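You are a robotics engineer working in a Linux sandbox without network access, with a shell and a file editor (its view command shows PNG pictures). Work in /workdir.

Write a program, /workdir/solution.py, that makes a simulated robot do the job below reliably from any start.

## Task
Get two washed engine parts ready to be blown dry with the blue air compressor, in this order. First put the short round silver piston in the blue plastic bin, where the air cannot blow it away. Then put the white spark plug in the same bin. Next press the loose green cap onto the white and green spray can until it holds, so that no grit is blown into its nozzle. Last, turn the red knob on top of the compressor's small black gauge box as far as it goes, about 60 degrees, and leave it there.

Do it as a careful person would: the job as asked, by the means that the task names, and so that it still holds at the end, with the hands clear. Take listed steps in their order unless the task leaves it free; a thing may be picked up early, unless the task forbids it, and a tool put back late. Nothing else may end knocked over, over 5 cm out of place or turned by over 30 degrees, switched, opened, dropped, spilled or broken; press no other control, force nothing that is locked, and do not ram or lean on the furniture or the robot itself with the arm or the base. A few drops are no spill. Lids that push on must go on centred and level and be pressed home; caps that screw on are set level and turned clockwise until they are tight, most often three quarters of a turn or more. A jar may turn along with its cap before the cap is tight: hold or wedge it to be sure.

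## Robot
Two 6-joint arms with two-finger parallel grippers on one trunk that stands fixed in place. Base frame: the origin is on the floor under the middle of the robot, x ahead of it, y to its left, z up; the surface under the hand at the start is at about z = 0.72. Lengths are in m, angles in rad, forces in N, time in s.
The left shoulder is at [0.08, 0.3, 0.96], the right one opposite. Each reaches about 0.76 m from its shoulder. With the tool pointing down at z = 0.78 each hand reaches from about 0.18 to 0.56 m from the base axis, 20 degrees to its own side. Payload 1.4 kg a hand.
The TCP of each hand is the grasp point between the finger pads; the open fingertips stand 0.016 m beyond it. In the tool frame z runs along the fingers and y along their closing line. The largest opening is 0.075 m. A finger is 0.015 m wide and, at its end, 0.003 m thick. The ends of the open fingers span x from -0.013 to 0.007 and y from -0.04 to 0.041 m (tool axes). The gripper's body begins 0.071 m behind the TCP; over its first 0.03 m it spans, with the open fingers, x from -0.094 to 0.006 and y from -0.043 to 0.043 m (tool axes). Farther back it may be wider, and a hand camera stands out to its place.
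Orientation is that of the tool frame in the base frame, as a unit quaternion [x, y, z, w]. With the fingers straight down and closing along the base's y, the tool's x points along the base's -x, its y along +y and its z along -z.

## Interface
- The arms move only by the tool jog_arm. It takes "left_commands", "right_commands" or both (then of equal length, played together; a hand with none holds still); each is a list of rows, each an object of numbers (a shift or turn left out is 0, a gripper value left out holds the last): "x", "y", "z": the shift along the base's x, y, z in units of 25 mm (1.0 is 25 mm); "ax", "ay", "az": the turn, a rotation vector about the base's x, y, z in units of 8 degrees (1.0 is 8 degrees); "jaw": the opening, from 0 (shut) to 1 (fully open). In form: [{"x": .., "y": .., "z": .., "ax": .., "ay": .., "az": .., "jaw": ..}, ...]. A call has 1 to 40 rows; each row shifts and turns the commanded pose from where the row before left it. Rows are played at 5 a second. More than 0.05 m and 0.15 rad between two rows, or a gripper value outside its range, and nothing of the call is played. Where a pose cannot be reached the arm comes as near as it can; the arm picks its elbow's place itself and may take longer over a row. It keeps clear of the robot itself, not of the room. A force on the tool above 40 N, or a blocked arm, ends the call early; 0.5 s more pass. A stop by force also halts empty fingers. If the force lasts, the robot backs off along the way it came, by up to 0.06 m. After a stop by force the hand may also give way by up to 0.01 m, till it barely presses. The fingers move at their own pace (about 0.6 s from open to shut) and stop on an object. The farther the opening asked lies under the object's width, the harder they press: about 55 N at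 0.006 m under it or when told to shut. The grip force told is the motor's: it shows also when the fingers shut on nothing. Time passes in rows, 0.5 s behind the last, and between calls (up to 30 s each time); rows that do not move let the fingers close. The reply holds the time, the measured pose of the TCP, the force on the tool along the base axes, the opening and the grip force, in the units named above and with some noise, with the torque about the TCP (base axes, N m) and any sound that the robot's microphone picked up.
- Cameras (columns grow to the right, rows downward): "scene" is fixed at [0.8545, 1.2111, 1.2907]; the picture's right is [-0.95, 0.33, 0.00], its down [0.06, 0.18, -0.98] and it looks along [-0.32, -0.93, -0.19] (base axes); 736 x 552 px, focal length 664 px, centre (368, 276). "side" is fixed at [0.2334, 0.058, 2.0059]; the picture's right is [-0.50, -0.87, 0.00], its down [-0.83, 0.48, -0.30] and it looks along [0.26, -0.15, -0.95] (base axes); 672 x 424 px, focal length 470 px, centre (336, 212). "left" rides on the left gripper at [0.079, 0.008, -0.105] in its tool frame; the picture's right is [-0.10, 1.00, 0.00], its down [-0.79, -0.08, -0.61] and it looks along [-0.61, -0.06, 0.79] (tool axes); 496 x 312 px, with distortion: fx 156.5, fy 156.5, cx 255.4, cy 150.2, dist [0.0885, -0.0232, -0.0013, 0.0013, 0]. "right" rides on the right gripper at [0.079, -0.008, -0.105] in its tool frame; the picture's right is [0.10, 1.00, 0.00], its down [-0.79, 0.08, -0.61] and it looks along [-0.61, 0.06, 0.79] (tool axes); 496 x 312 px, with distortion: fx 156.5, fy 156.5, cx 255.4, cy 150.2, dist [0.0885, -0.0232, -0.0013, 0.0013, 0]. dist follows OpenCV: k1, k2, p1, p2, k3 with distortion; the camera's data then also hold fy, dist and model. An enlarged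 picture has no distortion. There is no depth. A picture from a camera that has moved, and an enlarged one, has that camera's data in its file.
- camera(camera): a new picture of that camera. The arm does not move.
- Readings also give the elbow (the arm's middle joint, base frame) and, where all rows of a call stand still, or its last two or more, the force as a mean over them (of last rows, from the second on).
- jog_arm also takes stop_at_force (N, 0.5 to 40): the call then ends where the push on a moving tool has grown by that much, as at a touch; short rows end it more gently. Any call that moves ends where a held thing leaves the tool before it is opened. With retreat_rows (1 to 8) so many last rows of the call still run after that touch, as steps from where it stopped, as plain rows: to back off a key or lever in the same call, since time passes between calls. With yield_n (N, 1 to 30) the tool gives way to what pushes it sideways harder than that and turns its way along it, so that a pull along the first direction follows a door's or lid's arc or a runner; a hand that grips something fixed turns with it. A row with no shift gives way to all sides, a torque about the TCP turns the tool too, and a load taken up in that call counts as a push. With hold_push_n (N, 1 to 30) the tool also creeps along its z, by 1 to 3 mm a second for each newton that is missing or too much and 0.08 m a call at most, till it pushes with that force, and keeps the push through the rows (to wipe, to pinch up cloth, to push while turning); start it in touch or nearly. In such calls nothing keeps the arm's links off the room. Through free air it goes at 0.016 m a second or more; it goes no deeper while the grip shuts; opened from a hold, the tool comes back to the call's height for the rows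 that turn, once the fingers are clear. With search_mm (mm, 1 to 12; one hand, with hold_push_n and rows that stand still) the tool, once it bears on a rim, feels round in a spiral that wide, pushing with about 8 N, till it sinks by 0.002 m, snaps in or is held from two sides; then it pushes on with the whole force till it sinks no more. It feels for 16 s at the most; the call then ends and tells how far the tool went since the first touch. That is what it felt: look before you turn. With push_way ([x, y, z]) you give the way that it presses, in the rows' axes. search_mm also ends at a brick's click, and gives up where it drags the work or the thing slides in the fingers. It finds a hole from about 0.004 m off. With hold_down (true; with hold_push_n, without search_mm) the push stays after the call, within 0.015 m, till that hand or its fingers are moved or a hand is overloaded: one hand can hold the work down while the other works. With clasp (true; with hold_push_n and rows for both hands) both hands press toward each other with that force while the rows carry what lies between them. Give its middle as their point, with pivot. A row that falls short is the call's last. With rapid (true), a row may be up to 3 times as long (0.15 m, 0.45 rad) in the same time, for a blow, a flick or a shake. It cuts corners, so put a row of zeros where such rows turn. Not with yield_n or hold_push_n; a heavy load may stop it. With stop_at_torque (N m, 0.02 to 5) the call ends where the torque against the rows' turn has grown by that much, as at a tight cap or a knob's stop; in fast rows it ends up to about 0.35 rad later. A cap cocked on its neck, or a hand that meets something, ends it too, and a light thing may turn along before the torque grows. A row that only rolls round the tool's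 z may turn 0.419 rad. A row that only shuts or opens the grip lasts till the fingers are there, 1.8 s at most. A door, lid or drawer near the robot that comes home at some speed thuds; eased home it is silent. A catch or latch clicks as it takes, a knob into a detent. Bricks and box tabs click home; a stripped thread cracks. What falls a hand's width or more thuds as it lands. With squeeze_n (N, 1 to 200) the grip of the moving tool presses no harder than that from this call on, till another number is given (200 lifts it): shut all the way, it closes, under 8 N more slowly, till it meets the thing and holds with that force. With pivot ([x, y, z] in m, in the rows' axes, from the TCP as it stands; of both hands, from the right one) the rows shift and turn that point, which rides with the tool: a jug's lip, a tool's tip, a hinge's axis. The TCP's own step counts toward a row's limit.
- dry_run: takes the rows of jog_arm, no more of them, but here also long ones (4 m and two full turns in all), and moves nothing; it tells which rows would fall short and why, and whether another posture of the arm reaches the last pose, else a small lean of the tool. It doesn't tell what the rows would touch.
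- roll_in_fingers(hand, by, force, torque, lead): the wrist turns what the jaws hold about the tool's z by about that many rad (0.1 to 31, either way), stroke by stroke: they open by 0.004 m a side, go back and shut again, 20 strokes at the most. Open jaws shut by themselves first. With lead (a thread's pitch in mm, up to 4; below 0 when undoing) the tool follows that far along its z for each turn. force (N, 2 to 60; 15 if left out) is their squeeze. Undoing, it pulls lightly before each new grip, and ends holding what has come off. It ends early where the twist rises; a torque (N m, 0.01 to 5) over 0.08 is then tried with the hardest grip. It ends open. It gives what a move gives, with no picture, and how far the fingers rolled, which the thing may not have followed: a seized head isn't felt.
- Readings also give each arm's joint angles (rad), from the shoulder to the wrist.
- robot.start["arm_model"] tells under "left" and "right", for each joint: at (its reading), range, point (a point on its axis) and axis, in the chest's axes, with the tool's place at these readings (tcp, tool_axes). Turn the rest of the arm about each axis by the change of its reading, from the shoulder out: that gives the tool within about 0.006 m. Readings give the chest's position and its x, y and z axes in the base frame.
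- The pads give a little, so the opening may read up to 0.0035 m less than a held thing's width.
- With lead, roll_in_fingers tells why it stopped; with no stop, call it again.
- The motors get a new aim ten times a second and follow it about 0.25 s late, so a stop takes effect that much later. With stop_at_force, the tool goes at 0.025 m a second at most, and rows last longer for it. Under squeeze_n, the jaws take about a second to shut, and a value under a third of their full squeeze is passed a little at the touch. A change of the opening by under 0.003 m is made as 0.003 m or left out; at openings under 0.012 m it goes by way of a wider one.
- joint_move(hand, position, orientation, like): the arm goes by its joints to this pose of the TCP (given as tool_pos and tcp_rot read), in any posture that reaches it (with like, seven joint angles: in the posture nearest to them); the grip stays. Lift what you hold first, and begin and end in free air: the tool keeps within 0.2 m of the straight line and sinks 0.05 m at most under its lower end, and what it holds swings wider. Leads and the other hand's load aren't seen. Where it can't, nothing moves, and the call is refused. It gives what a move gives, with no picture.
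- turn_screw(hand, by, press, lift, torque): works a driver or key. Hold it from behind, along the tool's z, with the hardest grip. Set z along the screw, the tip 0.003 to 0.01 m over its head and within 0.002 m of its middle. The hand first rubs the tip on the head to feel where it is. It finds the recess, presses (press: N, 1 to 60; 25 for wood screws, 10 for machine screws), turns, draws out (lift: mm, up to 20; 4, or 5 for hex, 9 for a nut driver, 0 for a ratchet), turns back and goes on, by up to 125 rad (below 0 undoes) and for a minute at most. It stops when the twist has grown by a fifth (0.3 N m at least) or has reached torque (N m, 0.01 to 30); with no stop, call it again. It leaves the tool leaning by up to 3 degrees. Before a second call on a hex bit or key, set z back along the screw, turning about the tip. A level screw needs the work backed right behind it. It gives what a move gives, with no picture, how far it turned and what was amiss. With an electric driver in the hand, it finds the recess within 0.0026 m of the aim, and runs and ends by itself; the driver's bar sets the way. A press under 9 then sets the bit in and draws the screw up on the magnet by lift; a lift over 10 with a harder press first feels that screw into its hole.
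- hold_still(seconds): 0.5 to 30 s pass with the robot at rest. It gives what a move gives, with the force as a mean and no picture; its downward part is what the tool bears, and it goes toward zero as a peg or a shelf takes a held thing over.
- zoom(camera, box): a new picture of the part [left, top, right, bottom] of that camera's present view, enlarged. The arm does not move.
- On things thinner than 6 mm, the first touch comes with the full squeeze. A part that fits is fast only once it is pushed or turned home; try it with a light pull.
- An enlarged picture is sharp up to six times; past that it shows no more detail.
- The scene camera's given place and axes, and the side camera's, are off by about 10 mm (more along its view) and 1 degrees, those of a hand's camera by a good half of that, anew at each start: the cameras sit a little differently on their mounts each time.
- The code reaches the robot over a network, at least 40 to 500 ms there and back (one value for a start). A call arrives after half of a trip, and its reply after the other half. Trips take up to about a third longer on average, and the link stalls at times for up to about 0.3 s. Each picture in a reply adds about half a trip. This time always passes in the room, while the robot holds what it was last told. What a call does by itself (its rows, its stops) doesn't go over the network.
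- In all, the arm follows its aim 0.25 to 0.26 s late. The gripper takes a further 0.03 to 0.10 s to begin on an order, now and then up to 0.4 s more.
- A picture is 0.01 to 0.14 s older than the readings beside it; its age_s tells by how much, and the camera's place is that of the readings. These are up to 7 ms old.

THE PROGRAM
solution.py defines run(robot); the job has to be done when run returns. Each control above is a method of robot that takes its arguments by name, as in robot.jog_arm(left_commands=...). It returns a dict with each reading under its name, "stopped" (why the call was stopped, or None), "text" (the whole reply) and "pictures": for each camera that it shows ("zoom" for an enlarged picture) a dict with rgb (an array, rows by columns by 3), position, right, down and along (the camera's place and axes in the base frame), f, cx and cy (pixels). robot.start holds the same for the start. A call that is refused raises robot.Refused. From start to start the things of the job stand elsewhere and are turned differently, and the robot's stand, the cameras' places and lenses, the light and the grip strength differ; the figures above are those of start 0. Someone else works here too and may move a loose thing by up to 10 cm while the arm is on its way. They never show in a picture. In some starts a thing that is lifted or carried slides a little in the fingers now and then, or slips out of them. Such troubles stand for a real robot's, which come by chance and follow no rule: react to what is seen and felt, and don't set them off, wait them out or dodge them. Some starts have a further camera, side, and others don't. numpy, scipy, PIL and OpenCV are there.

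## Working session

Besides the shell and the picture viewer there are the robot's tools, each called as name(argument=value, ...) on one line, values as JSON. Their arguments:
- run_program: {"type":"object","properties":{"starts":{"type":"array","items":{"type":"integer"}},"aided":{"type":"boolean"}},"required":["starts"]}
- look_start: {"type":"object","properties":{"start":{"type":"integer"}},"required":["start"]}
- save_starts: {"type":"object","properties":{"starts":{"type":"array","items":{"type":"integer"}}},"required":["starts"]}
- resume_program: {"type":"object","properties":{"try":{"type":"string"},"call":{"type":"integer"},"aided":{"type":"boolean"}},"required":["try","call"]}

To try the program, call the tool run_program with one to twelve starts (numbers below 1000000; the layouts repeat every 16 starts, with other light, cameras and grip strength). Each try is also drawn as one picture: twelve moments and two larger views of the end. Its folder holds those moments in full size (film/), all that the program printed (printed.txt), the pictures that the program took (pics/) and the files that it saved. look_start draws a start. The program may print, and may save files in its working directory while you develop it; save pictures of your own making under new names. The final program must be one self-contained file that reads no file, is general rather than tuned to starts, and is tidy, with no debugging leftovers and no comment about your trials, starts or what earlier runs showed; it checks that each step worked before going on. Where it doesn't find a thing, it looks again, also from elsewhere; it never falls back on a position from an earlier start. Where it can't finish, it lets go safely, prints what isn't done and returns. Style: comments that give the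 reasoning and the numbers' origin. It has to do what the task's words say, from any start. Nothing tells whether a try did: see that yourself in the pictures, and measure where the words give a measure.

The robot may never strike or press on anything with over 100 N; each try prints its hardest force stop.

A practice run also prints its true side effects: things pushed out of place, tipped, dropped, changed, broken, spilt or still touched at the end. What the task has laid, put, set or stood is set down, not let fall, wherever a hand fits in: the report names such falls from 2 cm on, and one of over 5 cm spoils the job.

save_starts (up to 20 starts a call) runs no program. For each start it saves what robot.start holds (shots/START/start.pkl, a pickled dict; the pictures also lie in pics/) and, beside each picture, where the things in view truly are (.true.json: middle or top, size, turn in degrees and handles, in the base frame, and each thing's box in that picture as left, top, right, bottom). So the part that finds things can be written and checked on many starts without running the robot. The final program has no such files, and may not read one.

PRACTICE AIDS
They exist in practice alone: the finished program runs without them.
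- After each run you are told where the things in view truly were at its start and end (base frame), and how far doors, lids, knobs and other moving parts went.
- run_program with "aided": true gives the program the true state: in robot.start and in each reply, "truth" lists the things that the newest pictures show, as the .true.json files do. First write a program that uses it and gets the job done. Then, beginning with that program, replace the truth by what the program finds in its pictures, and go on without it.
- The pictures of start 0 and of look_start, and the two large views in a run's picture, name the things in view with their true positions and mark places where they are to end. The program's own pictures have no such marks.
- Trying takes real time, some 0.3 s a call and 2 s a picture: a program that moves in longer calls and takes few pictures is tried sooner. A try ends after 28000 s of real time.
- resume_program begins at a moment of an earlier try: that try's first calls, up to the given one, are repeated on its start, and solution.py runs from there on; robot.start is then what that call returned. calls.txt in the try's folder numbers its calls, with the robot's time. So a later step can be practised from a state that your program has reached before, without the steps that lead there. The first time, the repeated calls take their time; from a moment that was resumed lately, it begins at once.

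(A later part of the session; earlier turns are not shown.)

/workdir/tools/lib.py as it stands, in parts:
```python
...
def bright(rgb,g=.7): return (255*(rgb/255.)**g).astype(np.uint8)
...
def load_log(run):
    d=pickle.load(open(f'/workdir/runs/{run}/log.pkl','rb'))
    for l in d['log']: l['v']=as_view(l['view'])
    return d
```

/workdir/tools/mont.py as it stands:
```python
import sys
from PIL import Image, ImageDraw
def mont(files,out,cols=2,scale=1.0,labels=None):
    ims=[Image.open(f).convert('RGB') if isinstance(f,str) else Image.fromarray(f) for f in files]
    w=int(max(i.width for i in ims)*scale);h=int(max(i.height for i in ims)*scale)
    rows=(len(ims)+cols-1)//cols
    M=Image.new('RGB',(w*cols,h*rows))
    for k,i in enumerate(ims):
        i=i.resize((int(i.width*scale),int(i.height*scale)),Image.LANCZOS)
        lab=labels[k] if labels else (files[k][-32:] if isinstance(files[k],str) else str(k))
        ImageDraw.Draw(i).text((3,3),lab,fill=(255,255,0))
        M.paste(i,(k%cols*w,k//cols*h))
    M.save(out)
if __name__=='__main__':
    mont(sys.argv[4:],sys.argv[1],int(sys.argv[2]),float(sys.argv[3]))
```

```bash
cd /workdir && cat src/d_arm.py src/e_seeing.py
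```

```text
# ---------------------------------------------------------------- driving an arm

OPEN = 0.075
# By friction each joint stays this far behind its command (rad), as measured in small steps.
PLAY = np.array([0.005, 0.015, 0.005, 0.006, 0.007, 0.007])


class Arm:
    def __init__(self, robot, side):
        self.robot, self.side, self.cal = robot, side, Calibration(side)
        self.other, self.load = None, None
        self.take(robot.start)
        self.mount = compose(inverse(self.read), View(robot.start['pictures'][side]).pose)
        self.aim = self.q            # the command, in joint angles
        self.slack = np.zeros(6)     # where each joint stands in its play, from -1 to 1
        self.opening = self.width    # the opening that was asked for

    def take(self, reply):
        side = self.side
        self.read = np.array(reply[side + '_tool_pos']), Rotation.from_quat(reply[side + '_tcp_rot']).as_matrix()
        self.q = joints_for(side, self.read)
        self.width, self.force = reply[side + '_width'], np.array(reply[side + '_force'])
        self.reply = reply

    @property
    def pose(self):
        return self.cal.tool(self.q)

    def play(self, aims, rest=0, jaw=None, **options):
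        """One call: a row to each aim, then some still rows. Tells why it stopped early, or None."""
        position, R = forward(self.side, np.r_[[self.aim], np.reshape(aims, (-1, 6))])
        rows = []
        for shift, turn in zip(np.diff(position, axis=0), R[1:] @ np.swapaxes(R[:-1], 1, 2)):
            turn = rotvec(turn)
            parts = int(max(np.linalg.norm(shift) / 0.048, np.linalg.norm(turn) / 0.145)) + 1  # a row's limits
            step = np.r_[shift / 0.025, np.degrees(turn) / 8] / parts
            rows += [dict(zip(('x', 'y', 'z', 'ax', 'ay', 'az'), map(float, step))) for _ in range(parts)]
        rows += [{'x': 0.0} for _ in range(rest)]
        if jaw is not None:
            self.opening = jaw
            rows[0]['jaw'] = float(np.clip(jaw / OPEN, 0, 1))
        self.take(self.robot.jog_arm(**{self.side + '_commands': rows}, **options))
        if self.reply['stopped'] or 'out of reach' in self.reply['text']:
            self.aim, self.slack = self.q, np.zeros(6)
        elif len(aims):
            self.aim = aims[-1]
        return self.reply['stopped']

    def run(self, path, **options):
        """Goes along joint readings, one a row, leading each joint by its play."""
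        aims, aim, before = [], self.aim, self.q
        for q in path:
            # A joint that has next to nothing to do is not thrown right across its play.
            slack = np.clip(self.slack + (q - before) / 0.002, -1, 1)
            aim = aim + (q - before) + PLAY * (slack - self.slack)
            self.slack, before = slack, q
            aims.append(aim)
        return self.play(aims, **options)

    def settle(self, q, within):
        """Corrects by the readings till the TCP is where it is wanted, but leans on nothing."""
        spent = np.zeros(3)
        for _ in range(6):
            off = forward(self.side, q)[0] - self.read[0]
            if np.linalg.norm(off) < within and np.abs(q - self.q).max() < 8 * within:
                break
            before = self.read[0]
            if self.run([q]):
                break
            spent += off - (self.read[0] - before)
            if np.linalg.norm(spent) > 0.012:
                break

    def follow(self, path, space=None, within=0.004, pace=0.03):
        """Drives along a path: slower, and with more corrections, the nearer the obstacles are."""
        path = resampled(path, 3 * len(path) - 2)
        room = np.full(len(path), Space.AMPLE) if space is None else space.gaps(path)[..., :-1, :].min((1, 2))
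        stride = np.clip(0.7 * (room[1:] - 0.003), 0.006, pace)
        turn = np.abs(np.diff(path, axis=0)[:, [0, 3, 4, 5]]).sum(1) + np.abs(np.diff(path[:, 1] + path[:, 2]))
        marks = np.r_[0, np.cumsum(np.maximum(travel(path) / stride, turn / 0.11) + 1e-6)]
        rows = resampled(np.c_[path, room], int(np.ceil(marks[-1])) + 1, marks)[1:]
        while len(rows):
            tight = np.cumsum(rows[:30, 6] < 0.018)
            count = np.searchsorted(tight, 5, 'right')
            stopped = self.run(rows[:count, :6])
            if stopped:
                raise Failed('the %s arm was stopped: %s' % (self.side, stopped))
            if count < len(rows) and tight[count - 1]:
                self.settle(rows[count - 1, :6], 0.003)
            rows = rows[count:]
        self.settle(path[-1], within)

    def line(self, pose):
        """Joint readings along the straight line from here to a pose."""
        (a, A), t = self.pose, np.linspace(0, 1, 8)[:, None]
        return self.cal.readings_for((a + (pose[0] - a) * t, rot(rotvec(pose[1] @ A.T) * t) @ A))

    def look(self, box=None):
        if box is None:
            picture = self.robot.camera(camera=self.side)['pictures'][self.side]
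        else:
            picture = self.robot.zoom(camera=self.side, box=[int(b) for b in box])['pictures']['zoom']
        view = View(picture)
        view.q, view.mount, view.width = self.q, compose(inverse(self.read), view.pose), self.width
        view.load = [] if self.load is None else [self.load]
        return self.cal.place(view)

    def look_at(self, point, size):
        """A whole picture, and one enlarged to show so far round a point."""
        self.play([], rest=1)
        whole = self.look()
        span = np.abs(whole.project(point + size * np.r_[whole.pose[1].T, -whole.pose[1].T]) - whole.project(point)).max()
        half = whole.size / 2 * np.clip(2 * span / whole.size[1], 1 / 6, 1 / 2)
        middle = np.clip(whole.project(point), half, whole.size - half)
        return [whole, self.look(np.r_[middle - half, middle + half])]


# ---------------------------------------------------------------- finding the things
# A thing is found where its edges and colours fit the pictures best. An edge point is a row of
# four vectors: its place, the edge's direction and the normals of the two faces that meet there.

def ring(radius, height, count, face=Z):
    angle = (np.arange(count) + 0.5) * 2 * np.pi / count
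    out = np.stack([np.cos(angle), np.sin(angle), 0 * angle], -1)
    return np.stack([radius * out + height * Z, np.cross(Z, out), out, face + 0 * out], 1)


def line(a, b, count, *faces):
    a, b = np.array(a, float), np.array(b, float)
    points = a + (b - a) * (np.arange(count)[:, None] + 0.5) / count
    return np.stack(np.broadcast_arrays(points, unit(b - a), faces[0], faces[-1]), 1)


def bin_edges():
    edges = []
    (x, y), (fx, fy) = BIN_HALF, (0.0705, 0.1155)
    for s in (-1, 1):
        edges += [line((s * x, -y, BIN_H), (s * x, y, BIN_H), 12, Z), line((s * fx, -fy, 0), (s * fx, fy, 0), 10, s * X),
                  line((-fx, s * fy, 0), (fx, s * fy, 0), 6, s * Y)]
        edges += [line((s * fx, t * fy, 0), (s * fx, t * fy, BIN_H), 6, s * X, t * Y) for t in (-1, 1)]
    edges += [line((-x, y, BIN_H), (x, y, BIN_H), 8, Z), line((-.055, -fy, BIN_SILL), (.055, -fy, BIN_SILL), 8, -Y)]
    return np.concatenate(edges)


class Look:
    """What a thing looks like: edges, round walls (radius, from, to, points) and coloured spots."""

    def __init__(self, edges, walls, spots, step):
        self.edges, self.walls, self.spots, self.step = np.concatenate(edges), walls, spots, step

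    def outline(self, eye):
        """Places, directions and visibility of the edge points for eyes (n, 3) in the thing's frame."""
        shape = (len(eye),) + self.edges[:, 0].shape
        points, ways = [np.broadcast_to(self.edges[:, 0], shape)], [np.broadcast_to(self.edges[:, 1], shape)]
        sight = eye[:, None] - self.edges[:, 0]
        seen = [((sight * self.edges[:, 2]).sum(-1) > 0) | ((sight * self.edges[:, 3]).sum(-1) > 0)]
        away, bearing = np.hypot(eye[:, 0], eye[:, 1]), np.arctan2(eye[:, 1], eye[:, 0])
        for radius, low, high, count in self.walls:
            for s in (-1, 1):  # a round wall's outline lies where the sight grazes it
                angle = bearing + s * np.arccos(np.minimum(radius / away, 1))
                foot = radius * np.stack([np.cos(angle), np.sin(angle), 0 * angle], -1)
                points.append(foot[:, None] + np.linspace(low, high, count)[:, None] * Z)
                ways.append(np.broadcast_to(Z, points[-1].shape))
                seen.append(np.repeat((away > 1.5 * radius)[:, None], count, 1))
        return np.concatenate(points, 1), np.concatenate(ways, 1), np.concatenate(seen, 1)


def dots(radius, height, count=6):
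    return ring(radius, height, count)[:, 0]


LOOKS = {
    'piston': Look([ring(0.0297, 0.0235, 32), ring(0.03, -0.0235, 16, -Z)], [(0.03, -0.015, 0.018, 4)],
                   [('grey', 0.3, dots(0.018, 0.0235))], 0.005),
    'cap': Look([ring(0.031, 0.022, 24), ring(0.032, -0.023, 24, -Z)], [(0.032, -0.018, 0.016, 5)],
                [('green', 1, np.r_[dots(0.022, 0.017), dots(0.022, -0.015)])], 0.005),
    'can': Look([ring(CAN_R, 0.003, 16, -Z), ring(CAN_R, 0.1235, 24, -Z), ring(0.0165, 0.147, 12), ring(0.0078, CAN_H, 8)],
                [(CAN_R, 0.015, 0.115, 8)], [('grey', 0.3, dots(0.015, 0.14))], 0.005),
    'plug': Look([ring(0.005, 0.035, 4)], [(0.00525, -0.025, 0, 5), (0.005, 0.02, 0.033, 3)],
                 [('white', 1, np.outer(np.linspace(-.024, 0, 5), Z)), ('white', -0.5, np.outer((.02, .026, .032), Z))], 0.003),
    'bin': Look([bin_edges()], [], [('blue', 1, np.array([(x, y, z) for x in (-.06, .06) for y in (-.1, 0, .1) for z in (.01, .06)]))],
                0.01),
    'knob': Look([ring(0.014, -0.012, 12, -Z)], [(0.0135, -0.01, 0, 2)], [('red', 1, np.r_[dots(0.008, -0.006), [0.008 * Z]])], 0.004),
}


def colour_map(view, kind, scale):
    """How much each pixel is of a kind, from 0 to 1; scale is in pixels a metre."""
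    rgb = cv2.GaussianBlur(view.rgb.astype(np.float32), (0, 0), 0.8)
    if kind == 'white':  # brighter than what lies within 1 cm on either side
        light = np.log(rgb.min(2) + 10)
        disc = cv2.getStructuringElement(cv2.MORPH_ELLIPSE, (int(0.011 * scale) * 2 + 3,) * 2)
        return np.clip((cv2.morphologyEx(light, cv2.MORPH_TOPHAT, disc) - 0.08) / 0.25, 0, 1)
    # A colour cast lifts one channel by up to 15 % over the others, a paint by 35 % and more.
    leads = (rgb - np.maximum(np.roll(rgb, 1, 2), np.roll(rgb, 2, 2))) / (rgb + 10)
    paints = np.clip((leads - 0.14) / 0.14, 0, 1)
    return 1 - paints.max(2) if kind == 'grey' else paints[..., ('red', 'green', 'blue').index(kind)].copy()


def edge_map(view, blur, contrast):
    """The edges' directions as doubled angles, of length 1 where they are well over that contrast."""
    light = cv2.GaussianBlur(np.log(view.rgb.astype(np.float32) + 20), (0, 0), blur)
    gx, gy = (cv2.Scharr(light, -1, *d) * (np.hypot(blur, 1) * 2.5 / 32) for d in ((1, 0), (0, 1)))
    xx, yy, xy = (gx * gx).mean(2), (gy * gy).mean(2), (gx * gy).mean(2)
    return np.dstack([yy - xx, -2 * xy]) / (xx + yy + contrast ** 2)[..., None]


def sampled(image, pixels, how=cv2.INTER_LINEAR):
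    pixels = pixels.astype(np.float32) - 0.5
    return np.concatenate([cv2.remap(image, pixels[k:k + 30000], None, how) for k in range(0, len(pixels), 30000)])


def looked_up(view, key, pixels):
    """Values of a map of the picture, which is made when it is first asked for."""
    if key not in view.maps:
        view.maps[key] = (edge_map(view, *key[1:]) if key[0] == 'edge' else colour_map(view, *key)).astype(np.float32)
    return sampled(view.maps[key], pixels)


def ranges(name, pose, eye, rays):
    """How far rays from the eye go before they meet a thing (9 m if they miss it)."""
    _, low, high = SHAPES[name]
    to, size = pose[0] + pose[1] @ np.add(low, high) / 2 - eye, np.linalg.norm(np.subtract(high, low)) / 2
    abreast = rays @ to
    found, gone = np.full(len(rays), 9.0), np.maximum(abreast - size, 0)
    going = np.flatnonzero(to @ to - np.maximum(abreast, 0) ** 2 < size ** 2)
    for _ in range(30):
        gap = from_thing(name, pose, eye + rays[going] * gone[going, None], 0.02)
        gone[going] += gap
        found[going[gap < 0.001]] = gone[going[gap < 0.001]]
        going = going[(gap >= 0.001) & (gone[going] < abreast[going] + size)]
    return found


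def shade(views, things):
    """Notes in each view how far it sees at every second pixel, before the hand or these things."""
    for view in views:
        if 'rays' not in view.maps:
            view.maps['rays'] = view.local_rays(np.indices(view.size // 2).T.reshape(-1, 2) * 2 + 1)
        view.limit = 9.0 * cv2.resize(view.free, tuple(view.size // 2), interpolation=cv2.INTER_NEAREST)
        for name, pose in things.items():
            key = name, pose[0].tobytes(), view.pose[0].tobytes()
            if key not in view.maps:
                view.maps[key] = ranges(name, pose, view.pose[0], view.maps['rays'] @ view.pose[1].T).reshape(view.limit.shape)
            view.limit = np.minimum(view.limit, view.maps[key])
        view.limit = cv2.erode(view.limit.astype(np.float32), np.ones((3, 3)), borderValue=0)


def in_sight(view, points, pixels):
    return sampled(view.limit, pixels / 2, cv2.INTER_NEAREST) > np.linalg.norm(points - view.pose[0], axis=-1) - 0.004


def pixels_a_metre(view, position):
    # Rounded to steps of a third, so that the maps made for it are used again.
    scale = view.focal[0] / np.clip(np.linalg.norm(position.mean(0) - view.pose[0]), 0.1, 1)
    return 1.33 ** np.round(np.log(scale) / np.log(1.33))


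def colour_fit(name, pose, views, doubt=0.5):
    """For a stack of poses: how well the thing's colours show where they should.

    Here and in edge_fit, so many blank views as `doubt` are counted in, against chance fits."""
    total = 0
    for kind, weight, spots in LOOKS[name].spots:
        points = pose[0][:, None] + spots @ np.swapaxes(pose[1], -1, -2)
        sums, counts = 0, 0
        for view in views:
            pixels = view.project(points)
            seen = in_sight(view, points, pixels)
            key = kind, pixels_a_metre(view, pose[0]) if kind == 'white' else 0
            sums, counts = sums + (looked_up(view, key, pixels) * seen).sum(1), counts + seen.sum(1)
        total = total + weight * sums / (counts + doubt * len(spots))
    return total


def edge_fit(name, pose, views, within, doubt=2):
    """For a stack of poses: the share of the thing's edges that show within that distance."""
    sums, counts, possible = 0, 0, 0
    back = np.swapaxes(pose[1], -1, -2)
    for view in views:
        points, ways, seen = LOOKS[name].outline(apply(back, view.pose[0] - pose[0]))
        possible = possible + seen.sum(1)
        points = pose[0][:, None] + points @ back
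        pixels = view.project(points)
        way = unit(view.project(points + 0.001 * ways @ back) - pixels)
        seen &= in_sight(view, points, pixels)
        blur = max(0.7, round(0.5 * within * pixels_a_metre(view, pose[0]), 1))
        edge = looked_up(view, ('edge', blur, 0.07 if within > 0.001 else 0.15), pixels)
        agree = edge[..., 0] * (way[..., 0] ** 2 - way[..., 1] ** 2) + edge[..., 1] * 2 * way[..., 0] * way[..., 1]
        sums, counts = sums + (agree * seen).sum(1), counts + seen.sum(1)
    return sums / (counts + doubt * possible / len(views))


def refined(name, pose, views, shifts, turns=(), reach=0.006):
    """The best-fitting pose near one, shifted along and turned about the given directions."""
    shifts, turns = np.reshape(shifts, (-1, 3)), np.reshape(turns, (-1, 3))
    size = np.linalg.norm(SHAPES[name][2])
    pattern = np.random.default_rng(0).uniform(-1, 1, (40 * (len(shifts) + len(turns)), len(shifts) + len(turns)))
    pattern[0] = 0
    while True:
        x = pattern * reach
        poses = pose[0] + x[:, :len(shifts)] @ shifts, rot(x[:, len(shifts):] @ turns / size) @ pose[1]
        within = 0.004 if reach > 0.004 else 0.002 if reach > 0.0012 else 0.0008
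        fits = edge_fit(name, poses, views, within)
        k = (fits + 0.5 * colour_fit(name, poses, views)).argmax()
        pose, reach = (poses[0][k], poses[1][k]), reach * 0.6
        if reach < 0.0003:
            return pose


def fit(name, pose, views, doubt=0.05):
    """How well a thing's edges and colours fit the pictures at a pose."""
    poses = pose[0][None], pose[1][None]
    return edge_fit(name, poses, views, 0.002, doubt)[0], colour_fit(name, poses, views, doubt)[0]


def shown(name, pose, view):
    """The share of a thing's outline that would show in a view."""
    points, _, seen = LOOKS[name].outline(((view.pose[0] - pose[0]) @ pose[1])[None])
    points = pose[0] + points @ pose[1].T
    return in_sight(view, points, view.project(points))[seen].mean()


def search(name, views, low, high, height, resting=UPRIGHT):
    """The best-fitting pose of a thing at that height, within a rectangle of the bench."""
    step = LOOKS[name].step
    count = 48 if name == 'bin' else 24 if abs(resting[2, 2]) < 0.7 else 1
    x, y = np.meshgrid(*[np.arange(a, b, step) for a, b in zip(low, high)])
    places = np.c_[x.ravel(), y.ravel(), np.full(x.size, height)]
    turns = about(2, np.arange(count) * 2 * np.pi / count) @ resting
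    # The colours narrow it down, first at any one turn, then at each; the edges decide.
    colours = np.max([colour_fit(name, (places, R), views) for R in turns[::max(1, count // 6)]], 0)
    places = places[np.argsort(-colours)[:max(400, (colours > 0.7 * colours.max()).sum() // (count if name != 'piston' else 1))]]
    poses = np.repeat(places, count, 0), np.tile(turns, (len(places), 1, 1))
    colours = colour_fit(name, poses, views)
    keep = np.argsort(-colours)[:None if name in ('piston', 'can') else 3000]
    poses = poses[0][keep], poses[1][keep]
    fits = edge_fit(name, poses, views, 1.2 * step) + colours[keep]
    found = []
    for _ in range(3):
        k = fits.argmax()
        found.append(refined(name, (poses[0][k], poses[1][k]), views, [X, Y], [Z] if count > 1 else (), 1.2 * step))
        alike = (poses[1] * poses[1][k]).sum((1, 2)) > 2.6  # turned by less than 37 degrees
        fits[(np.linalg.norm(poses[0] - poses[0][k], axis=1) < 2.5 * step) & alike] = -9
    return max(found, key=lambda pose: sum(fit(name, pose, views, 1)))
```

```bash
cd /workdir && cat src/f_transfer.py exp/job1.py exp/cap2.py
```

```text
# ---------------------------------------------------------------- choosing a grasp and a set-down
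# The bin's walls and the arm's short reach leave few ways to set a thing down in it, so the grasp
# is chosen together with the set-down. Costs are in units of "just worth avoiding".

def over(value, limit, scale):
    return (np.maximum(value - limit, 0) / scale) ** 2


def joint_cost(q):
    return (beyond_range(q) / 0.02) ** 2 + (beyond_range(q, 0.25) / 0.4) ** 2


def cramp_cost(gaps):
    # The hand is where it is thought to be within about 3 mm, and so are the things.
    return (over(0.022, gaps, 0.013) + over(0.009, gaps, 0.0015)).sum(-1)


def raised(pose, height):
    return pose[0] + height * Z, pose[1]


def single(poses):
    return poses[0][0], poses[1][0]


def openings(name):
    """The openings with which a thing is approached and let go."""
    return (0.034, 0.026) if name == 'plug' else (OPEN, min(OPEN, 2 * ROUND[name][0] + 0.008))


def grasps(name, pose, x):
    """Tool poses on a round thing, with the fingers closing across its axis, and its pose in the hand.

    x holds the heading, the lean, and two numbers that are 0 for the surest grasp and 1 or -1
    for the most daring one."""
    heading, lean, u, v = x.T
    radius, half = ROUND[name]
    axis = pose[1][:, 2]
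    standing = abs(axis[2]) > 0.7
    if not standing:
        along = np.arctan2(axis[1], axis[0])
        heading = along + np.pi * np.round((heading - along) / np.pi)
    if name == 'plug':
        # u moves the grasp from the hexagon toward the terminal. v banks the hand about the plug,
        # which gains room beside it. The fingertips' lower corners go right down to the bench.
        bank = 0.26 * v
        R = attitude(heading, lean, bank)
        down = -about(2, heading) @ about(0, bank) @ Z
        depth = (radius - 0.001 - 0.011 * np.abs(np.sin(bank))) / np.cos(bank)
        corner = R @ (0.0015, 0, 0.016) + R @ X * 0.0065 * np.clip(lean / 0.2, -1, 1)[:, None]
        position = pose[0] + np.outer(0.008 - 0.028 * np.abs(u), axis) + down * depth[:, None] - corner
    else:
        # u moves the grasp up toward the thing's top, v out toward the fingers' ends.
        R = attitude(heading, lean)
        position = pose[0] + np.outer(np.abs(u) * (half - 0.009) * standing, Z) - R @ Z * (0.009 * np.abs(v) - 0.001)[:, None]
    # A round thing's frame may be turned about its axis: here so that its y is the closing line.
    thing = np.stack([np.cross(R @ Y, axis), R @ Y, axis + 0 * position], -1)
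    return (position, R), compose(inverse((position, R)), (pose[0], thing))


class Target:
    """Where a thing may be let go: in a rectangle of a frame, over a level, so far tilted and so high."""

    def __init__(self, frame, half, level, rest, pitch=0.0, roll=0.0, fall=0.0, hover=0.025, onto=None):
        self.frame, self.level, self.rest, self.hover, self.onto = frame, level, rest, hover, onto
        self.low = [-half[0], -half[1], -np.pi, -pitch, -roll, 0]
        self.high = [half[0], half[1], np.pi, pitch, roll, fall]

    def poses(self, name, held, x):
        """The thing's poses, and how far its middle sinks when it is let go."""
        # Of a lying thing's two ends, the one that lay ahead in the hand stays ahead.
        ahead = np.where(held[1][..., 0, 2] > 0, -1, 1) if abs(self.rest[2, 2]) < 0.7 else 1
        R = about(2, x[:, 2]) @ about(0, x[:, 4]) @ about(1, x[:, 3] + ahead * np.arccos(self.rest[2, 2]))
        height = below_middle(name, R) + x[:, 5]
        position = self.frame[0] * (1, 1, 0) + np.c_[x[:, :2], self.level + height] @ self.frame[1].T
        return (position, R), height - below_middle(name, self.rest)


def into_bin(things, name, rest):
    # A plug may be let go at any slant; a piston rights itself from the 14 degrees allowed here.
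    slant = (0.7, 0.9) if name == 'plug' else (0.25, 0.1)
    return Target(things['bin'], np.subtract(BIN_HALF, ROUND[name][0] + 0.008), BENCH + BIN_FLOOR, rest, *slant, 0.04)


def onto_can(things):
    return Target(things['can'], (0, 0), BENCH + CAN_SEAT, UPRIGHT, hover=CAN_H + 0.012 - CAN_SEAT, onto='can')


class Transfer:
    """The ways to take a thing and let it go at a target, each given by ten numbers, and their costs."""

    def __init__(self, arm, things, name, target, held=None, avoid=()):
        self.arm, self.name, self.pose, self.target, self.held, self.avoid = arm, name, things.get(name), target, held, avoid
        others = {n: pose for n, pose in things.items() if n != name}
        self.taking = Space(arm, others, openings(name)[0])
        others.pop(target.onto, None)
        self.setting = Space(arm, others, openings(name)[1], floor=BENCH + BIN_FLOOR)
        self.lift = 0.03 if name == 'plug' else 0.05  # the fingertips are then about 15 mm over the thing
        self.body = body_spheres(name)
        self.low, self.high = target.low + [-np.pi, -0.6, 0, -1], target.high + [np.pi, 1.0, 1, 1]

    def poses(self, x):
        grasp, held = (None, self.held) if self.held else grasps(self.name, self.pose, x[:, 6:])
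        thing, fall = self.target.poses(self.name, held, x)
        return SimpleNamespace(grasp=grasp, held=held, thing=thing, fall=fall, release=compose(thing, inverse(held)))

    def stations(self, p):
        """The room and the joint readings at and over the set-down, and at and over the grasp."""
        ends = [(self.setting, p.release, self.target.hover)] + ([] if self.held else [(self.taking, p.grasp, self.lift)])
        return [(space, np.array([self.arm.cal.readings_for(raised(pose, h)) for h in (0, lift)])) for space, pose, lift in ends]

    def quick_cost(self, x):
        p = self.poses(x)
        # Falls are noted from 2 cm on and spoil the job from 5 cm on.
        cost = p.fall / 0.004 + np.minimum(over(p.fall, 0.014, 0.002), 9) + over(p.fall, 0.032, 0.002)
        cost += (x[:, 3] ** 2 + x[:, 4] ** 2) / (0.5 if self.name == 'plug' else 0.1) ** 2
        cost += sum(joint_cost(q).sum(0) for _, q in self.stations(p))
        if not self.held:
            cost += (x[:, 7] / 0.9) ** 2 + 1.5 * x[:, 8] ** 2 + (6 if self.name == 'plug' else 1.5) * x[:, 9] ** 2
            cost += sum(over(0.5, np.abs(x[:, 6] - heading), 0.25) for heading in self.avoid)
        return cost

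    def cost(self, x):
        p = self.poses(x)
        load = self.setting.distances(placed_all(p.thing, self.body)) - self.body[:, 3]
        cost = self.quick_cost(x) + cramp_cost(load[:, :-1].min(-1))
        for space, q in self.stations(p):
            gaps = space.gaps(q).min(0)
            cost += cramp_cost(gaps[:, :-1].min(-1)) + over(-0.003, gaps[:, -1].min(-1), 0.001)
            cost += over(0.013, gaps[:, -1, FINGERS:].min(-1), 0.003)
        return cost

    def choices(self, cells=None, rounds=40):
        return cheapest(self.cost, self.low, self.high, self.quick_cost, cells, rounds)

    def plan(self, x):
        p = self.poses(x[None])
        return SimpleNamespace(x=x, cost=self.cost(x[None])[0], fall=p.fall[0], release=single(p.release), thing=single(p.thing),
                               held=self.held or single(p.held), grasp=p.grasp and single(p.grasp))


def leaving_room(piston, plug):
    """The piston's way into the bin that is best together with the plug's after it."""
    (xa, costs_a), (xb, costs_b) = piston.choices((0.012, 0.012), 80), plug.choices((0.02, 0.02, 1.0), 80)
    later = plug.poses(xb)
    points = np.concatenate([placed_all(later.release, plug.setting.spheres), placed_all(later.thing, plug.body)], 1)
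    radii = np.r_[plug.setting.spheres[:, 3], plug.body[:, 3]]
    for i, x in enumerate(xa):
        gaps = from_thing('piston', at_rest('piston', piston.plan(x).thing, BENCH + BIN_FLOOR), points, 0.07) - radii
        costs_a[i] += (costs_b + cramp_cost(gaps.min(-1, keepdims=True))).min()
    return xa[costs_a.argmin()]


def at_rest(name, pose, level):
    """The pose that a round thing takes on a level, from one a little over it or aslant."""
    axis = pose[1][:, 2]
    rest = LYING if name == 'plug' or abs(axis[2]) < 0.7 else UPRIGHT if axis[2] > 0 else UPSIDE_DOWN
    return np.r_[pose[0][:2], level + below_middle(name, rest)], about(2, np.arctan2(axis[1], axis[0])) @ rest


def viewpoint(arm, things, name, point, size, eyes=(), lowest=0.92):
    """Joint readings for a clear view of a point, from another side than the eyes so far."""
    space = Space(arm, things, arm.opening, arm.load)
    hiding = Space(arm, {n: pose for n, pose in things.items() if n != name}, arm.opening)
    best_way = np.array([0, -np.sin(0.4), np.cos(0.4)])  # the fingers fill the picture's lower half

    def seen_from(x):
        pose = x[:, :3], attitude(*x[:, 3:].T)
        return arm.cal.readings_for(pose), compose(pose, arm.mount)

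    def quick(x):
        q, (eye, R) = seen_from(x)
        to = point - eye
        cost = joint_cost(q) + over(np.linalg.norm(unit(to) - R @ best_way, axis=1), 0.1, 0.12)
        cost += ((np.linalg.norm(to, axis=1) - 0.2) / 0.1) ** 2 + (((q - arm.q) * LEVER / 0.25) ** 2).sum(1)
        cost += over(unit(to)[:, 2], -0.75, 0.4)  # from above, an error in height matters least
        return cost + sum(over(0.7, np.linalg.norm(unit(to) - unit(point - other), axis=1), 0.2) for other in eyes)

    def cost(x):
        q, (eye, _) = seen_from(x)
        gaps, t = space.gaps(q).min(-1), np.linspace(0.05, 0.95, 19)
        clear = hiding.distances(eye[:, None] + (point - eye)[:, None] * t[:, None])[:, :-1].min(1)
        return (quick(x) + over(0.045, gaps[:, :-1], 0.005).sum(1) + over(lowest - BENCH, gaps[:, -1], 0.01)
                + over(size * t + 0.005, clear, 0.012).sum(1))

    low, high = np.r_[point[:2] - 0.3, 0.8, -2, -0.5, -0.6], np.r_[point[:2] + 0.3, 1.4, 2, 1.4, 0.6]
    return seen_from(cheapest(cost, low, high, quick, rounds=12)[0][:1])[0][0]


def placed_all(poses, spheres):
    return poses[0][:, None] + spheres[:, :3] @ np.swapaxes(poses[1], 1, 2)
import pickle,time
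np.set_printoptions(precision=3,suppress=True,linewidth=200)
SURVEY=[(.38,.42,.97,0,5,0),(.47,.45,.98,-40,15,5),(.54,.34,.98,-70,10,25),(.50,.30,.96,35,15,-20),(.42,.26,1.02,-10,10,0),(.57,.22,1.0,-30,35,0),(.52,.16,1.0,35,30,0),(.45,.11,.98,-75,10,10),(.32,.12,1.0,-15,5,0),(.34,.24,1.1,-35,45,0),(.40,.14,1.16,-70,65,0),(.52,.2,1.14,-70,55,30)]
NAMES={'lid':'cap','piston':'piston','chain lube can':'can','parts bin':'bin','spark plug':'plug','air compressor switch':'knob'}
TRUTH={}; LOG=[]; TAG=['']; CALLS=[0]
class Spy:
    def __init__(s,robot): s.r=robot; s.start=robot.start; s.Refused=robot.Refused; s.note(robot.start)
    def note(s,r):
        for t in r.get('truth',[]):
            k=NAMES.get(t['name'])
            if k:
                if k in TRUTH and np.linalg.norm(np.subtract(TRUTH[k]['centre'],t['centre']))>.0015 and k!=TAG[0].split(' ')[0]+'' or k in TRUTH and 'held' not in TAG[0] and np.linalg.norm(np.subtract(TRUTH[k]['centre'],t['centre']))>.0015:
                    print('   !!',k,'moved',TRUTH[k]['centre'],'->',t['centre'],t.get('yaw'),t.get('tilt'),'t',r['t'],TAG[0])
                TRUTH[k]=t
    def __getattr__(s,n):
        def f(**k):
            r=getattr(s.r,n)(**k); CALLS[0]+=1; s.note(r)
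            if r.get('stopped') or 'heard' in r['text'] or 'sound' in r['text'] or 'out of reach' in r['text']: print('   ** call',CALLS[0],TAG[0],r['stopped'],[l for l in r['text'].split('\n') if not l.startswith(('left','right','chest','t:','truth'))][:4])
            return r
        return f
_look=Arm.look
def look(self,box=None):
    v=_look(self,box); LOG.append(dict(tag=TAG[0],view={k:x for k,x in vars(v).items() if k!='maps'},truth=dict(TRUTH),side=self.side,t=self.reply['t'])); return v
Arm.look=look
PL=[]; _play=Arm.play
def play(self,aims,**k):
    a0,q0=self.aim,self.q; s=_play(self,aims,**k); r=self.reply
    PL.append(dict(side=self.side,tag=TAG[0],call=CALLS[0],t=r['t'],a0=a0,q0=q0,aims=np.array(aims),aim=self.aim,q=self.q,k=k,F=r[self.side+'_force'],M=r[self.side+'_moment'],want=getattr(self,'want',None),w=self.width,text=r['text'].split('truth')[0])); self.want=None
    return s
Arm.play=play; _run=Arm.run
def run_(self,path,**k): self.want=path[-1]; return _run(self,path,**k)
Arm.run=run_
def tag(s): TAG[0]=s
def go(arm,things,q,opening=None,upright=None,within=.004):
    sp=Space(arm,things,arm.width if opening is None else opening,arm.load); arm.follow(sp.route(arm.q,q,upright),sp,within)
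def others(W,*names): return {n:p for n,p in W.items() if n not in names}
def survey(L):
    tag('survey'); p,Q=L.pose; st=[]
    if p[2]<.96: L.follow(L.line((np.r_[p[:2],.96],Q)),within=.01)
    for s in SURVEY:
        q=L.cal.readings_for((np.array(s[:3]),attitude(*np.radians(s[3:]))))
        L.follow(np.linspace(L.q,q,8),within=.01); L.play([],rest=1); st.append((L.look(),L.look((124,0,372,156))))
    n=level(L.cal,*calibrate(L.cal,st)); V=[L.cal.place(v) for s in st for v in s]; W={}
    for n,h,r in(('bin',BENCH,UPRIGHT),('can',BENCH,UPRIGHT),('cap',BENCH+.023,UPRIGHT),('piston',BENCH+.0235,UPRIGHT),('plug',BENCH+.008,LYING)):
        shade(V,W); W[n]=search(n,V,(.22,-.2),(.8,.6),h,r); print(n,W[n][0],(W[n][0]-TRUTH[n]['centre'])[:2]*1e3,np.array(fit(n,W[n],V)))
    K=search('knob',V,(.3,-.45),(.8,0),1.126); W['compressor']=K; eyes=[]; tag('knob')
    for i in range(2):
        go(L,W,viewpoint(L,W,'compressor',K[0],.02,eyes),within=.01); U=L.look_at(K[0],.06); eyes.append(U[0].pose[0]); V+=U; shade(V,{})
        K=search('knob',V,K[0][:2]-.08,K[0][:2]+.08,1.126); W['compressor']=K; print('knob',eyes[-1],(K[0]-TRUTH['knob']['centre'])*1e3,np.array(fit('knob',K,V)))
    return W
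def relook(L,W,name,reach):
    V=L.look_at(W[name][0],.055); shade(V,others(W,name)); old=W[name]
    new=refined(name,old,V,[X,Y],[Z] if name=='plug' else (),reach); f=np.array(fit(name,new,V))
    print('  relook',name,TAG[0],'shift',(new[0]-old[0])[:2]*1e3,'fit',f,'shown %.2f'%shown(name,new,V[1]),'3d',(refined(name,new,V,np.eye(3),(),.003)[0]-new[0])*1e3)
    if f[0]<.4:
        new=search(name,V,old[0][:2]-.13,old[0][:2]+.13,old[0][2],LYING if name=='plug' else UPRIGHT); print('  searched',(new[0]-old[0])*1e3,np.array(fit(name,new,V)))
    W[name]=new; return f[0]>=.4
def carry(L,W,name):
    for attempt in range(3):
        tag(name+' view'); go(L,W,viewpoint(L,W,name,W[name][0],.04),within=.01)
        if not relook(L,W,name,.008): continue
        mk=lambda:Transfer(L,W,name,onto_can(W) if name=='cap' else into_bin(W,name,UPRIGHT if name=='piston' else LYING)); T=mk()
        if name=='piston': x=leaving_room(T,Transfer(L,others(W,'piston'),'plug',into_bin(W,'plug',LYING)))
        else: x=T.choices((.02,.02,1.),60 if name=='plug' else 20)[0][0]
        P=T.plan(x); print(name,'cost %.1f fall %.0f'%(P.cost,P.fall*1e3),x,'call',CALLS[0])
        tag(name+' pre'); L.play([],rest=1,jaw=openings(name)[0]); go(L,W,L.cal.readings_for(raised(P.grasp,T.lift)),within=.002)
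        if relook(L,W,name,.005): break
    P=mk().plan(x); tag(name+' down')
    L.follow(L.line(P.grasp),within=.0015,pace=.01); print('  at grasp',(L.pose[0]-P.grasp[0])*1e3,'F',L.force,'call',CALLS[0])
    relook(L,W,name,.003); tag(name+' held shut')
    L.play([],rest=1,jaw=0,squeeze_n=15 if name=='cap' else 30); L.play([],rest=1); print('  width',L.width,L.reply['left_finger_force'])
    held=compose(inverse(L.pose),compose(P.grasp,P.held)); held=(held[0]*(1,0,1),held[1]); L.load=placed(held,T.body); W.pop(name)
    tag(name+' held lift'); L.follow(L.line(raised(L.pose,.015)),within=.01,pace=.01); L.look_at(compose(L.pose,held)[0],.05); print('  lifted',L.width,TRUTH[name]['centre'],compose(L.pose,held)[0],TRUTH[name]['tilt'])
    rel=compose(P.thing,inverse(held))
    tag(name+' held carry'); go(L,W,L.cal.readings_for(raised(rel,T.target.hover)),upright=None if name=='plug' else held[1][:,2],within=.002)
    L.look_at(compose(L.pose,held)[0]-.02*Z,.07); print('  hover',L.width,TRUTH[name]['centre'],compose(L.pose,held)[0],TRUTH[name]['tilt'],'call',CALLS[0])
    if name=='cap': return held
    tag(name+' held set'); L.follow(L.line(raised(rel,-.001)),within=.002,pace=.008); print('  at release',(L.pose[0]-rel[0])*1e3,'F',L.force)
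    L.look(); print('  before',TRUTH[name]['centre'],compose(L.pose,held)[0],TRUTH[name]['tilt'])
    L.play([],rest=2,jaw=openings(name)[1],squeeze_n=200); L.load=None; L.look(); print('  after',TRUTH[name]['centre'],TRUTH[name]['tilt'],L.width)
    tag(name+' up'); L.follow(L.line(raised(rel,.045 if name=='piston' else .025)),within=.003,pace=.008); W[name]=at_rest(name,P.thing,T.target.level); L.look_at(W[name][0],.06)
def run(robot):
    robot=Spy(robot); L,R=Arm(robot,'left'),Arm(robot,'right'); L.other,R.other=R,L; W={}; held=None
    try:
        W=survey(L)
        for name in('piston','plug','cap'): held=carry(L,W,name)
    except Failed as e: print('FAILED',e,TAG[0])
    finally: pickle.dump(dict(log=LOG,plays=PL,cal=vars(L.cal),W=W,held=held,aim=L.aim,slack=L.slack,calls=CALLS[0]),open('log.pkl','wb'))
def jac(side,q,point):
    p,R=forward(side,q); P,Q=forward(side,q+1e-5*np.eye(6))
    return np.c_[(P+Q@point-p-R@point)/1e-5,rotvec(Q@R.T)/1e-5]
def run(robot):
    robot,L,R,W=resumed(robot); held=STATE['held']; L.load=placed(held,body_spheres('cap')); tag('cap held'); p0=L.pose; D=[]
    def show(t):
        r=L.reply; tau=jac('left',L.q,np.zeros(3))@np.r_[r.get('left_mean force',r['left_force']),r['left_moment']]; D.append((L.aim-L.q,tau))
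        L.look(); print(t,'cap',TRUTH['cap']['centre'],TRUTH['cap']['tilt'],'can',TRUTH['can']['centre'],TRUTH['can']['tilt'],'tcp',L.pose[0],'F',r.get('left_mean force'),'\n     lag',((L.aim-L.q)*1e3).round(),'tau',tau.round(2))
    L.follow(L.line(raised(p0,-.042)),within=.002,pace=.006); show('set')
    L.play([],rest=2,jaw=OPEN,squeeze_n=200); L.load=None; show('open')
    L.follow(L.line(raised(L.pose,.06)),within=.004,pace=.008); L.play([],rest=1,jaw=.012)
    top=W['can'][0]+.178*Z; b=np.arctan2(*(top-BASE['left'])[1::-1]); Q=attitude(b,.25); tip=np.array([.008,0,.016]); at=(top-Q@tip,Q)
    L.follow(L.line(raised(at,.02)),within=.002); show('over'); print('calls',CALLS[0])
    L.follow(L.line(raised(at,.004)),within=.002,pace=.006); show('near')
    L.run([L.cal.readings_for(raised(at,-.003))],rest=2); show('touch')
    K=np.array([80,80,80,10,10,10.]); aim0=L.aim; J=jac('left',L.q,tip); x0=L.pose[0]
    for F in(4,8,12,16,20,24,28,32):
        L.play(np.linspace(L.aim,aim0+J[:,2]*-F/K,4)[1:],rest=2); s=L.reply['text'].split('\n'); print([l for l in s if 'click' in l or 'sound' in l],[k for k in L.reply if not k.startswith(('left','right'))]); show(F)
        if np.linalg.norm((L.pose[0]-x0)[:2])>.012: break
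    L.play(np.linspace(L.aim,aim0,7)[1:],rest=2); show('relaxed')
    L.follow(L.line(raised(at,.03)),within=.004); show('up'); L.look_at(top-.04*Z,.06)
    A=np.array(D); print('K',[np.polyfit(A[:,0,j],A[:,1,j],1).round(2) for j in range(6)])
```

```bash
cd /workdir && cat tools/lib.py tools/mkresume.py tools/drift2.py; ls runs; cat runs/015_start1/calls.txt | head -5 | cut -c1-600; ls start0/pics
```

```text
import sys,glob,pickle,time,json,os
sys.path.insert(0,'/workdir/tools')
for _f in sorted(glob.glob('/workdir/src/[a-y]_*.py')): exec(compile(open(_f).read(),_f,'exec'))
from mont import mont
np.set_printoptions(precision=4,suppress=True,linewidth=180)
def start_truth(s):
    th={}
    for f in glob.glob(f'/workdir/shots/{s%16}/pics/*.true.json'):
        for t in json.load(open(f))['things']: th[t['name']]=t
    return th
def read_pose(r,side): return np.array(r[side+'_tool_pos']),Rotation.from_quat(r[side+'_tcp_rot']).as_matrix()
def bright(rgb,g=.7): return (255*(rgb/255.)**g).astype(np.uint8)
def as_view(d):
    v=View.__new__(View); v.load=[]; v.maps={}; v.__dict__.update(d); return v
def survey_data(s):
    d=pickle.load(open(glob.glob(f'/workdir/runs/{"009" if s<23 else "011"}_start{s}/log.pkl')[0],'rb'))
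    return [as_view(l['raw']) for l in d['log']],[as_view(l['zoom']) for l in d['log']],d['start']
def world(s):
    T=start_truth(s); o={}
    return from_truth(T.values())
NAMES={'lid':'cap','piston':'piston','chain lube can':'can','parts bin':'bin','spark plug':'plug','air compressor switch':'knob'}
def from_truth(L):
    o={}
    for t in L:
        k=NAMES.get(t['name'])
        if k in('can','bin'): o[k]=(np.array([*t['centre'][:2],BENCH]),about(2,np.radians(t['yaw'])))
        elif k in('cap','piston'): o[k]=(np.array([*t['centre'][:2],BENCH+ROUND[k][1]]),UPRIGHT)
        elif k=='plug': o[k]=(np.array(t['centre']),LYING)
        elif k=='knob': o['knob']=o['compressor']=(np.array(t['centre']),np.eye(3))
    return o
def calibrated(s):
    R,Zm,st=survey_data(s); cal=Calibration('left'); cal.__dict__.update(pickle.load(open(f'/tmp/cal{s}.pkl','rb'))[0])
    for v in R+Zm: cal.place(v)
    return R,Zm,cal
def overlay(v,things,s=1,g=.7):
    im=cv2.resize(bright(v.rgb,g),None,fx=s,fy=s,interpolation=cv2.INTER_CUBIC)
    for name,pose in things.items():
        name=name.split('#')[0]
        if name not in LOOKS: continue
        P,W,seen=LOOKS[name].outline(((v.pose[0]-pose[0])@pose[1])[None]); P=pose[0]+P[0]@pose[1].T; W=W[0]@pose[1].T
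        for a,b in zip(v.project(P-.001*W)[seen[0]]*s,v.project(P+.001*W)[seen[0]]*s):
            if abs(a).max()<3000: cv2.line(im,np.round((a-.5)*16).astype(int),np.round((b-.5)*16).astype(int),(255,255,0),1,cv2.LINE_AA,4)
    return im
def crop_at(im,v,P,half,s=1,out=300):
    c=v.project(P)*s; h=half*v.focal[0]*s/max(((P-v.pose[0])@v.pose[1])[2],.05); k=out/2/h
    return cv2.warpAffine(im,np.array([[k,0,out/2-k*c[0]],[0,k,out/2-k*c[1]]]),(out,out),flags=cv2.INTER_CUBIC)
def yaw_of(R): return np.arctan2(R[1,0],R[0,0])
def load_log(run):
    d=pickle.load(open(f'/workdir/runs/{run}/log.pkl','rb'))
    for l in d['log']: l['v']=as_view(l['view'])
    return d
# usage: mkresume.py run expfile  -> solution.py with STATE embedded
import sys,pickle,glob,base64
d=pickle.load(open(f'/workdir/runs/{sys.argv[1]}/log.pkl','rb')); d.pop('log'); d.pop('plays',0)
s=''.join(open(f).read() for f in sorted(glob.glob('/workdir/src/[a-y]_*.py')))+open('/workdir/exp/job1.py').read()
s+='\nimport base64\nSTATE=pickle.loads(base64.b64decode(%r))\n'%base64.b64encode(pickle.dumps(d))
s+='''
def resumed(robot):
    robot=Spy(robot)
    if any(k not in robot.start['pictures'] for k in('left','right')):
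        for k in('left','right'): robot.start['pictures'][k]=robot.camera(camera=k)['pictures'][k]
    L,R=Arm(robot,'left'),Arm(robot,'right'); L.other,R.other=R,L; L.cal.__dict__.update(STATE['cal']); L.aim,L.slack=STATE['aim'],STATE['slack']
    return robot,L,R,STATE['W']
'''+open(sys.argv[2]).read()
open('/workdir/solution.py','w').write(s)
from lib import *
d=load_log(sys.argv[1]); a,b=map(int,sys.argv[2:4])
for p in d['plays']:
    if not a<=p['call']<=b or not len(p['aims']): continue
    A=np.r_[[p['a0']],p['aims']]; f=lambda v:''.join('%5.0f'%x for x in v[:4]*1e3)
    print('%3d %-14s n%2d'%(p['call'],p['tag'][-14:],len(p['aims'])),'last step',f(A[-1]-A[-2]),'| moved',f(p['q']-p['q0']),'| lag',f(p['aim']-p['q']),'| err',f(p['q']-p['want']) if p['want'] is not None else '')
003_start2
004_start13
004_start2
004_start5
005_start11
005_start5
005_start8
006_start13
006_start2
006_start7
006_start8
007_start8
008_start2
008_start8
009_start16
009_start17
009_start18
009_start19
009_start20
009_start21
009_start22
009_start23
010_start23
011_start23
011_start24
011_start25
011_start26
011_start27
011_start28
011_start29
011_start30
011_start31
012_start0
012_start8
013_start0
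014_start0
015_start1
015_start12
015_start2
015_start5
1 1.8 s jog_arm
2 4.1 s jog_arm
3 5.0 s jog_arm
4 5.2 s camera
5 5.4 s zoom
000_left.json
000_left.png
000_right.json
000_right.png
000_scene.json
000_scene.png
000_side.json
000_side.png
```

View /workdir/start0/pics/000_scene.png

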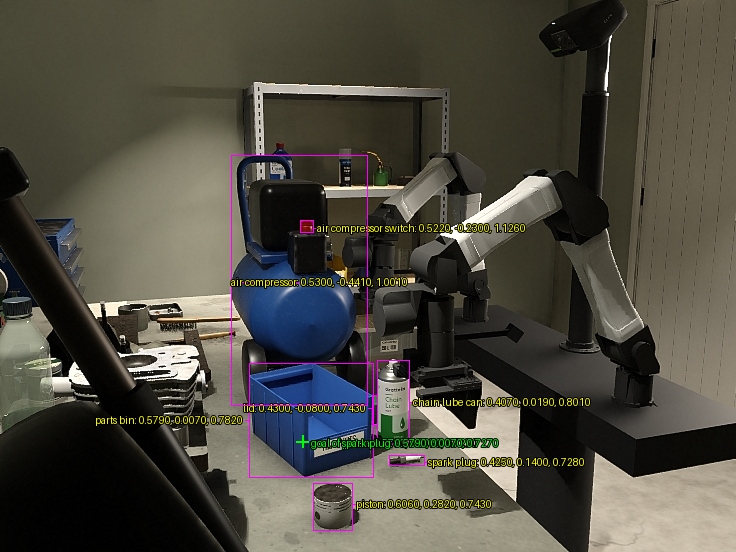

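```bash
cd /workdir && export OMP_NUM_THREADS=1 OPENBLAS_NUM_THREADS=1 && cat tools/mont.py && cat > tools/tmp1.py <<'E'
from lib import *
ims=[]
for r in ('015_start1','015_start2','015_start5','015_start12'):
    d=load_log(r)
    for l in d['log']:
        if l['tag']=='knob': ims.append(bright(l['v'].rgb))
    print(r,d['log'][-1]['truth'].get('knob'))
from PIL import Image
rows=[np.hstack(ims[i:i+4]) for i in range(0,16,4)]
Image.fromarray(np.vstack(rows)).save('/tmp/k.png')
E
cd tools && python tmp1.py
```

```text
import sys
from PIL import Image, ImageDraw
def mont(files,out,cols=2,scale=1.0,labels=None):
    ims=[Image.open(f).convert('RGB') if isinstance(f,str) else Image.fromarray(f) for f in files]
    w=int(max(i.width for i in ims)*scale);h=int(max(i.height for i in ims)*scale)
    rows=(len(ims)+cols-1)//cols
    M=Image.new('RGB',(w*cols,h*rows))
    for k,i in enumerate(ims):
        i=i.resize((int(i.width*scale),int(i.height*scale)),Image.LANCZOS)
        lab=labels[k] if labels else (files[k][-32:] if isinstance(files[k],str) else str(k))
        ImageDraw.Draw(i).text((3,3),lab,fill=(255,255,0))
        M.paste(i,(k%cols*w,k//cols*h))
    M.save(out)
if __name__=='__main__':
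    mont(sys.argv[4:],sys.argv[1],int(sys.argv[2]),float(sys.argv[3]))
015_start1 {'name': 'air compressor switch', 'centre': [0.522, -0.18, 1.126], 'handles': [[0.522, -0.18, 1.124]], 'moves': 'turns', 'axis': [0.0, 0.0, -1.0], 'pivot': [0.522, -0.18, 1.115], 'now': 0.0, 'shut_open': [0.0, 60.0]}
015_start2 {'name': 'air compressor switch', 'centre': [0.572, -0.23, 1.126], 'handles': [[0.572, -0.23, 1.124]], 'moves': 'turns', 'axis': [0.0, 0.0, -1.0], 'pivot': [0.572, -0.23, 1.115], 'now': 0.0, 'shut_open': [0.0, 60.0]}
015_start5 {'name': 'air compressor switch', 'centre': [0.572, -0.23, 1.126], 'handles': [[0.572, -0.23, 1.124]], 'moves': 'turns', 'axis': [0.0, 0.0, -1.0], 'pivot': [0.572, -0.23, 1.115], 'now': 0.0, 'shut_open': [0.0, 60.0]}
015_start12 {'name': 'air compressor switch', 'centre': [0.572, -0.18, 1.126], 'handles': [[0.572, -0.18, 1.124]], 'moves': 'turns', 'axis': [0.0, 0.0, -1.0], 'pivot': [0.572, -0.18, 1.115], 'now': 0.0, 'shut_open': [0.0, 60.0]}
```

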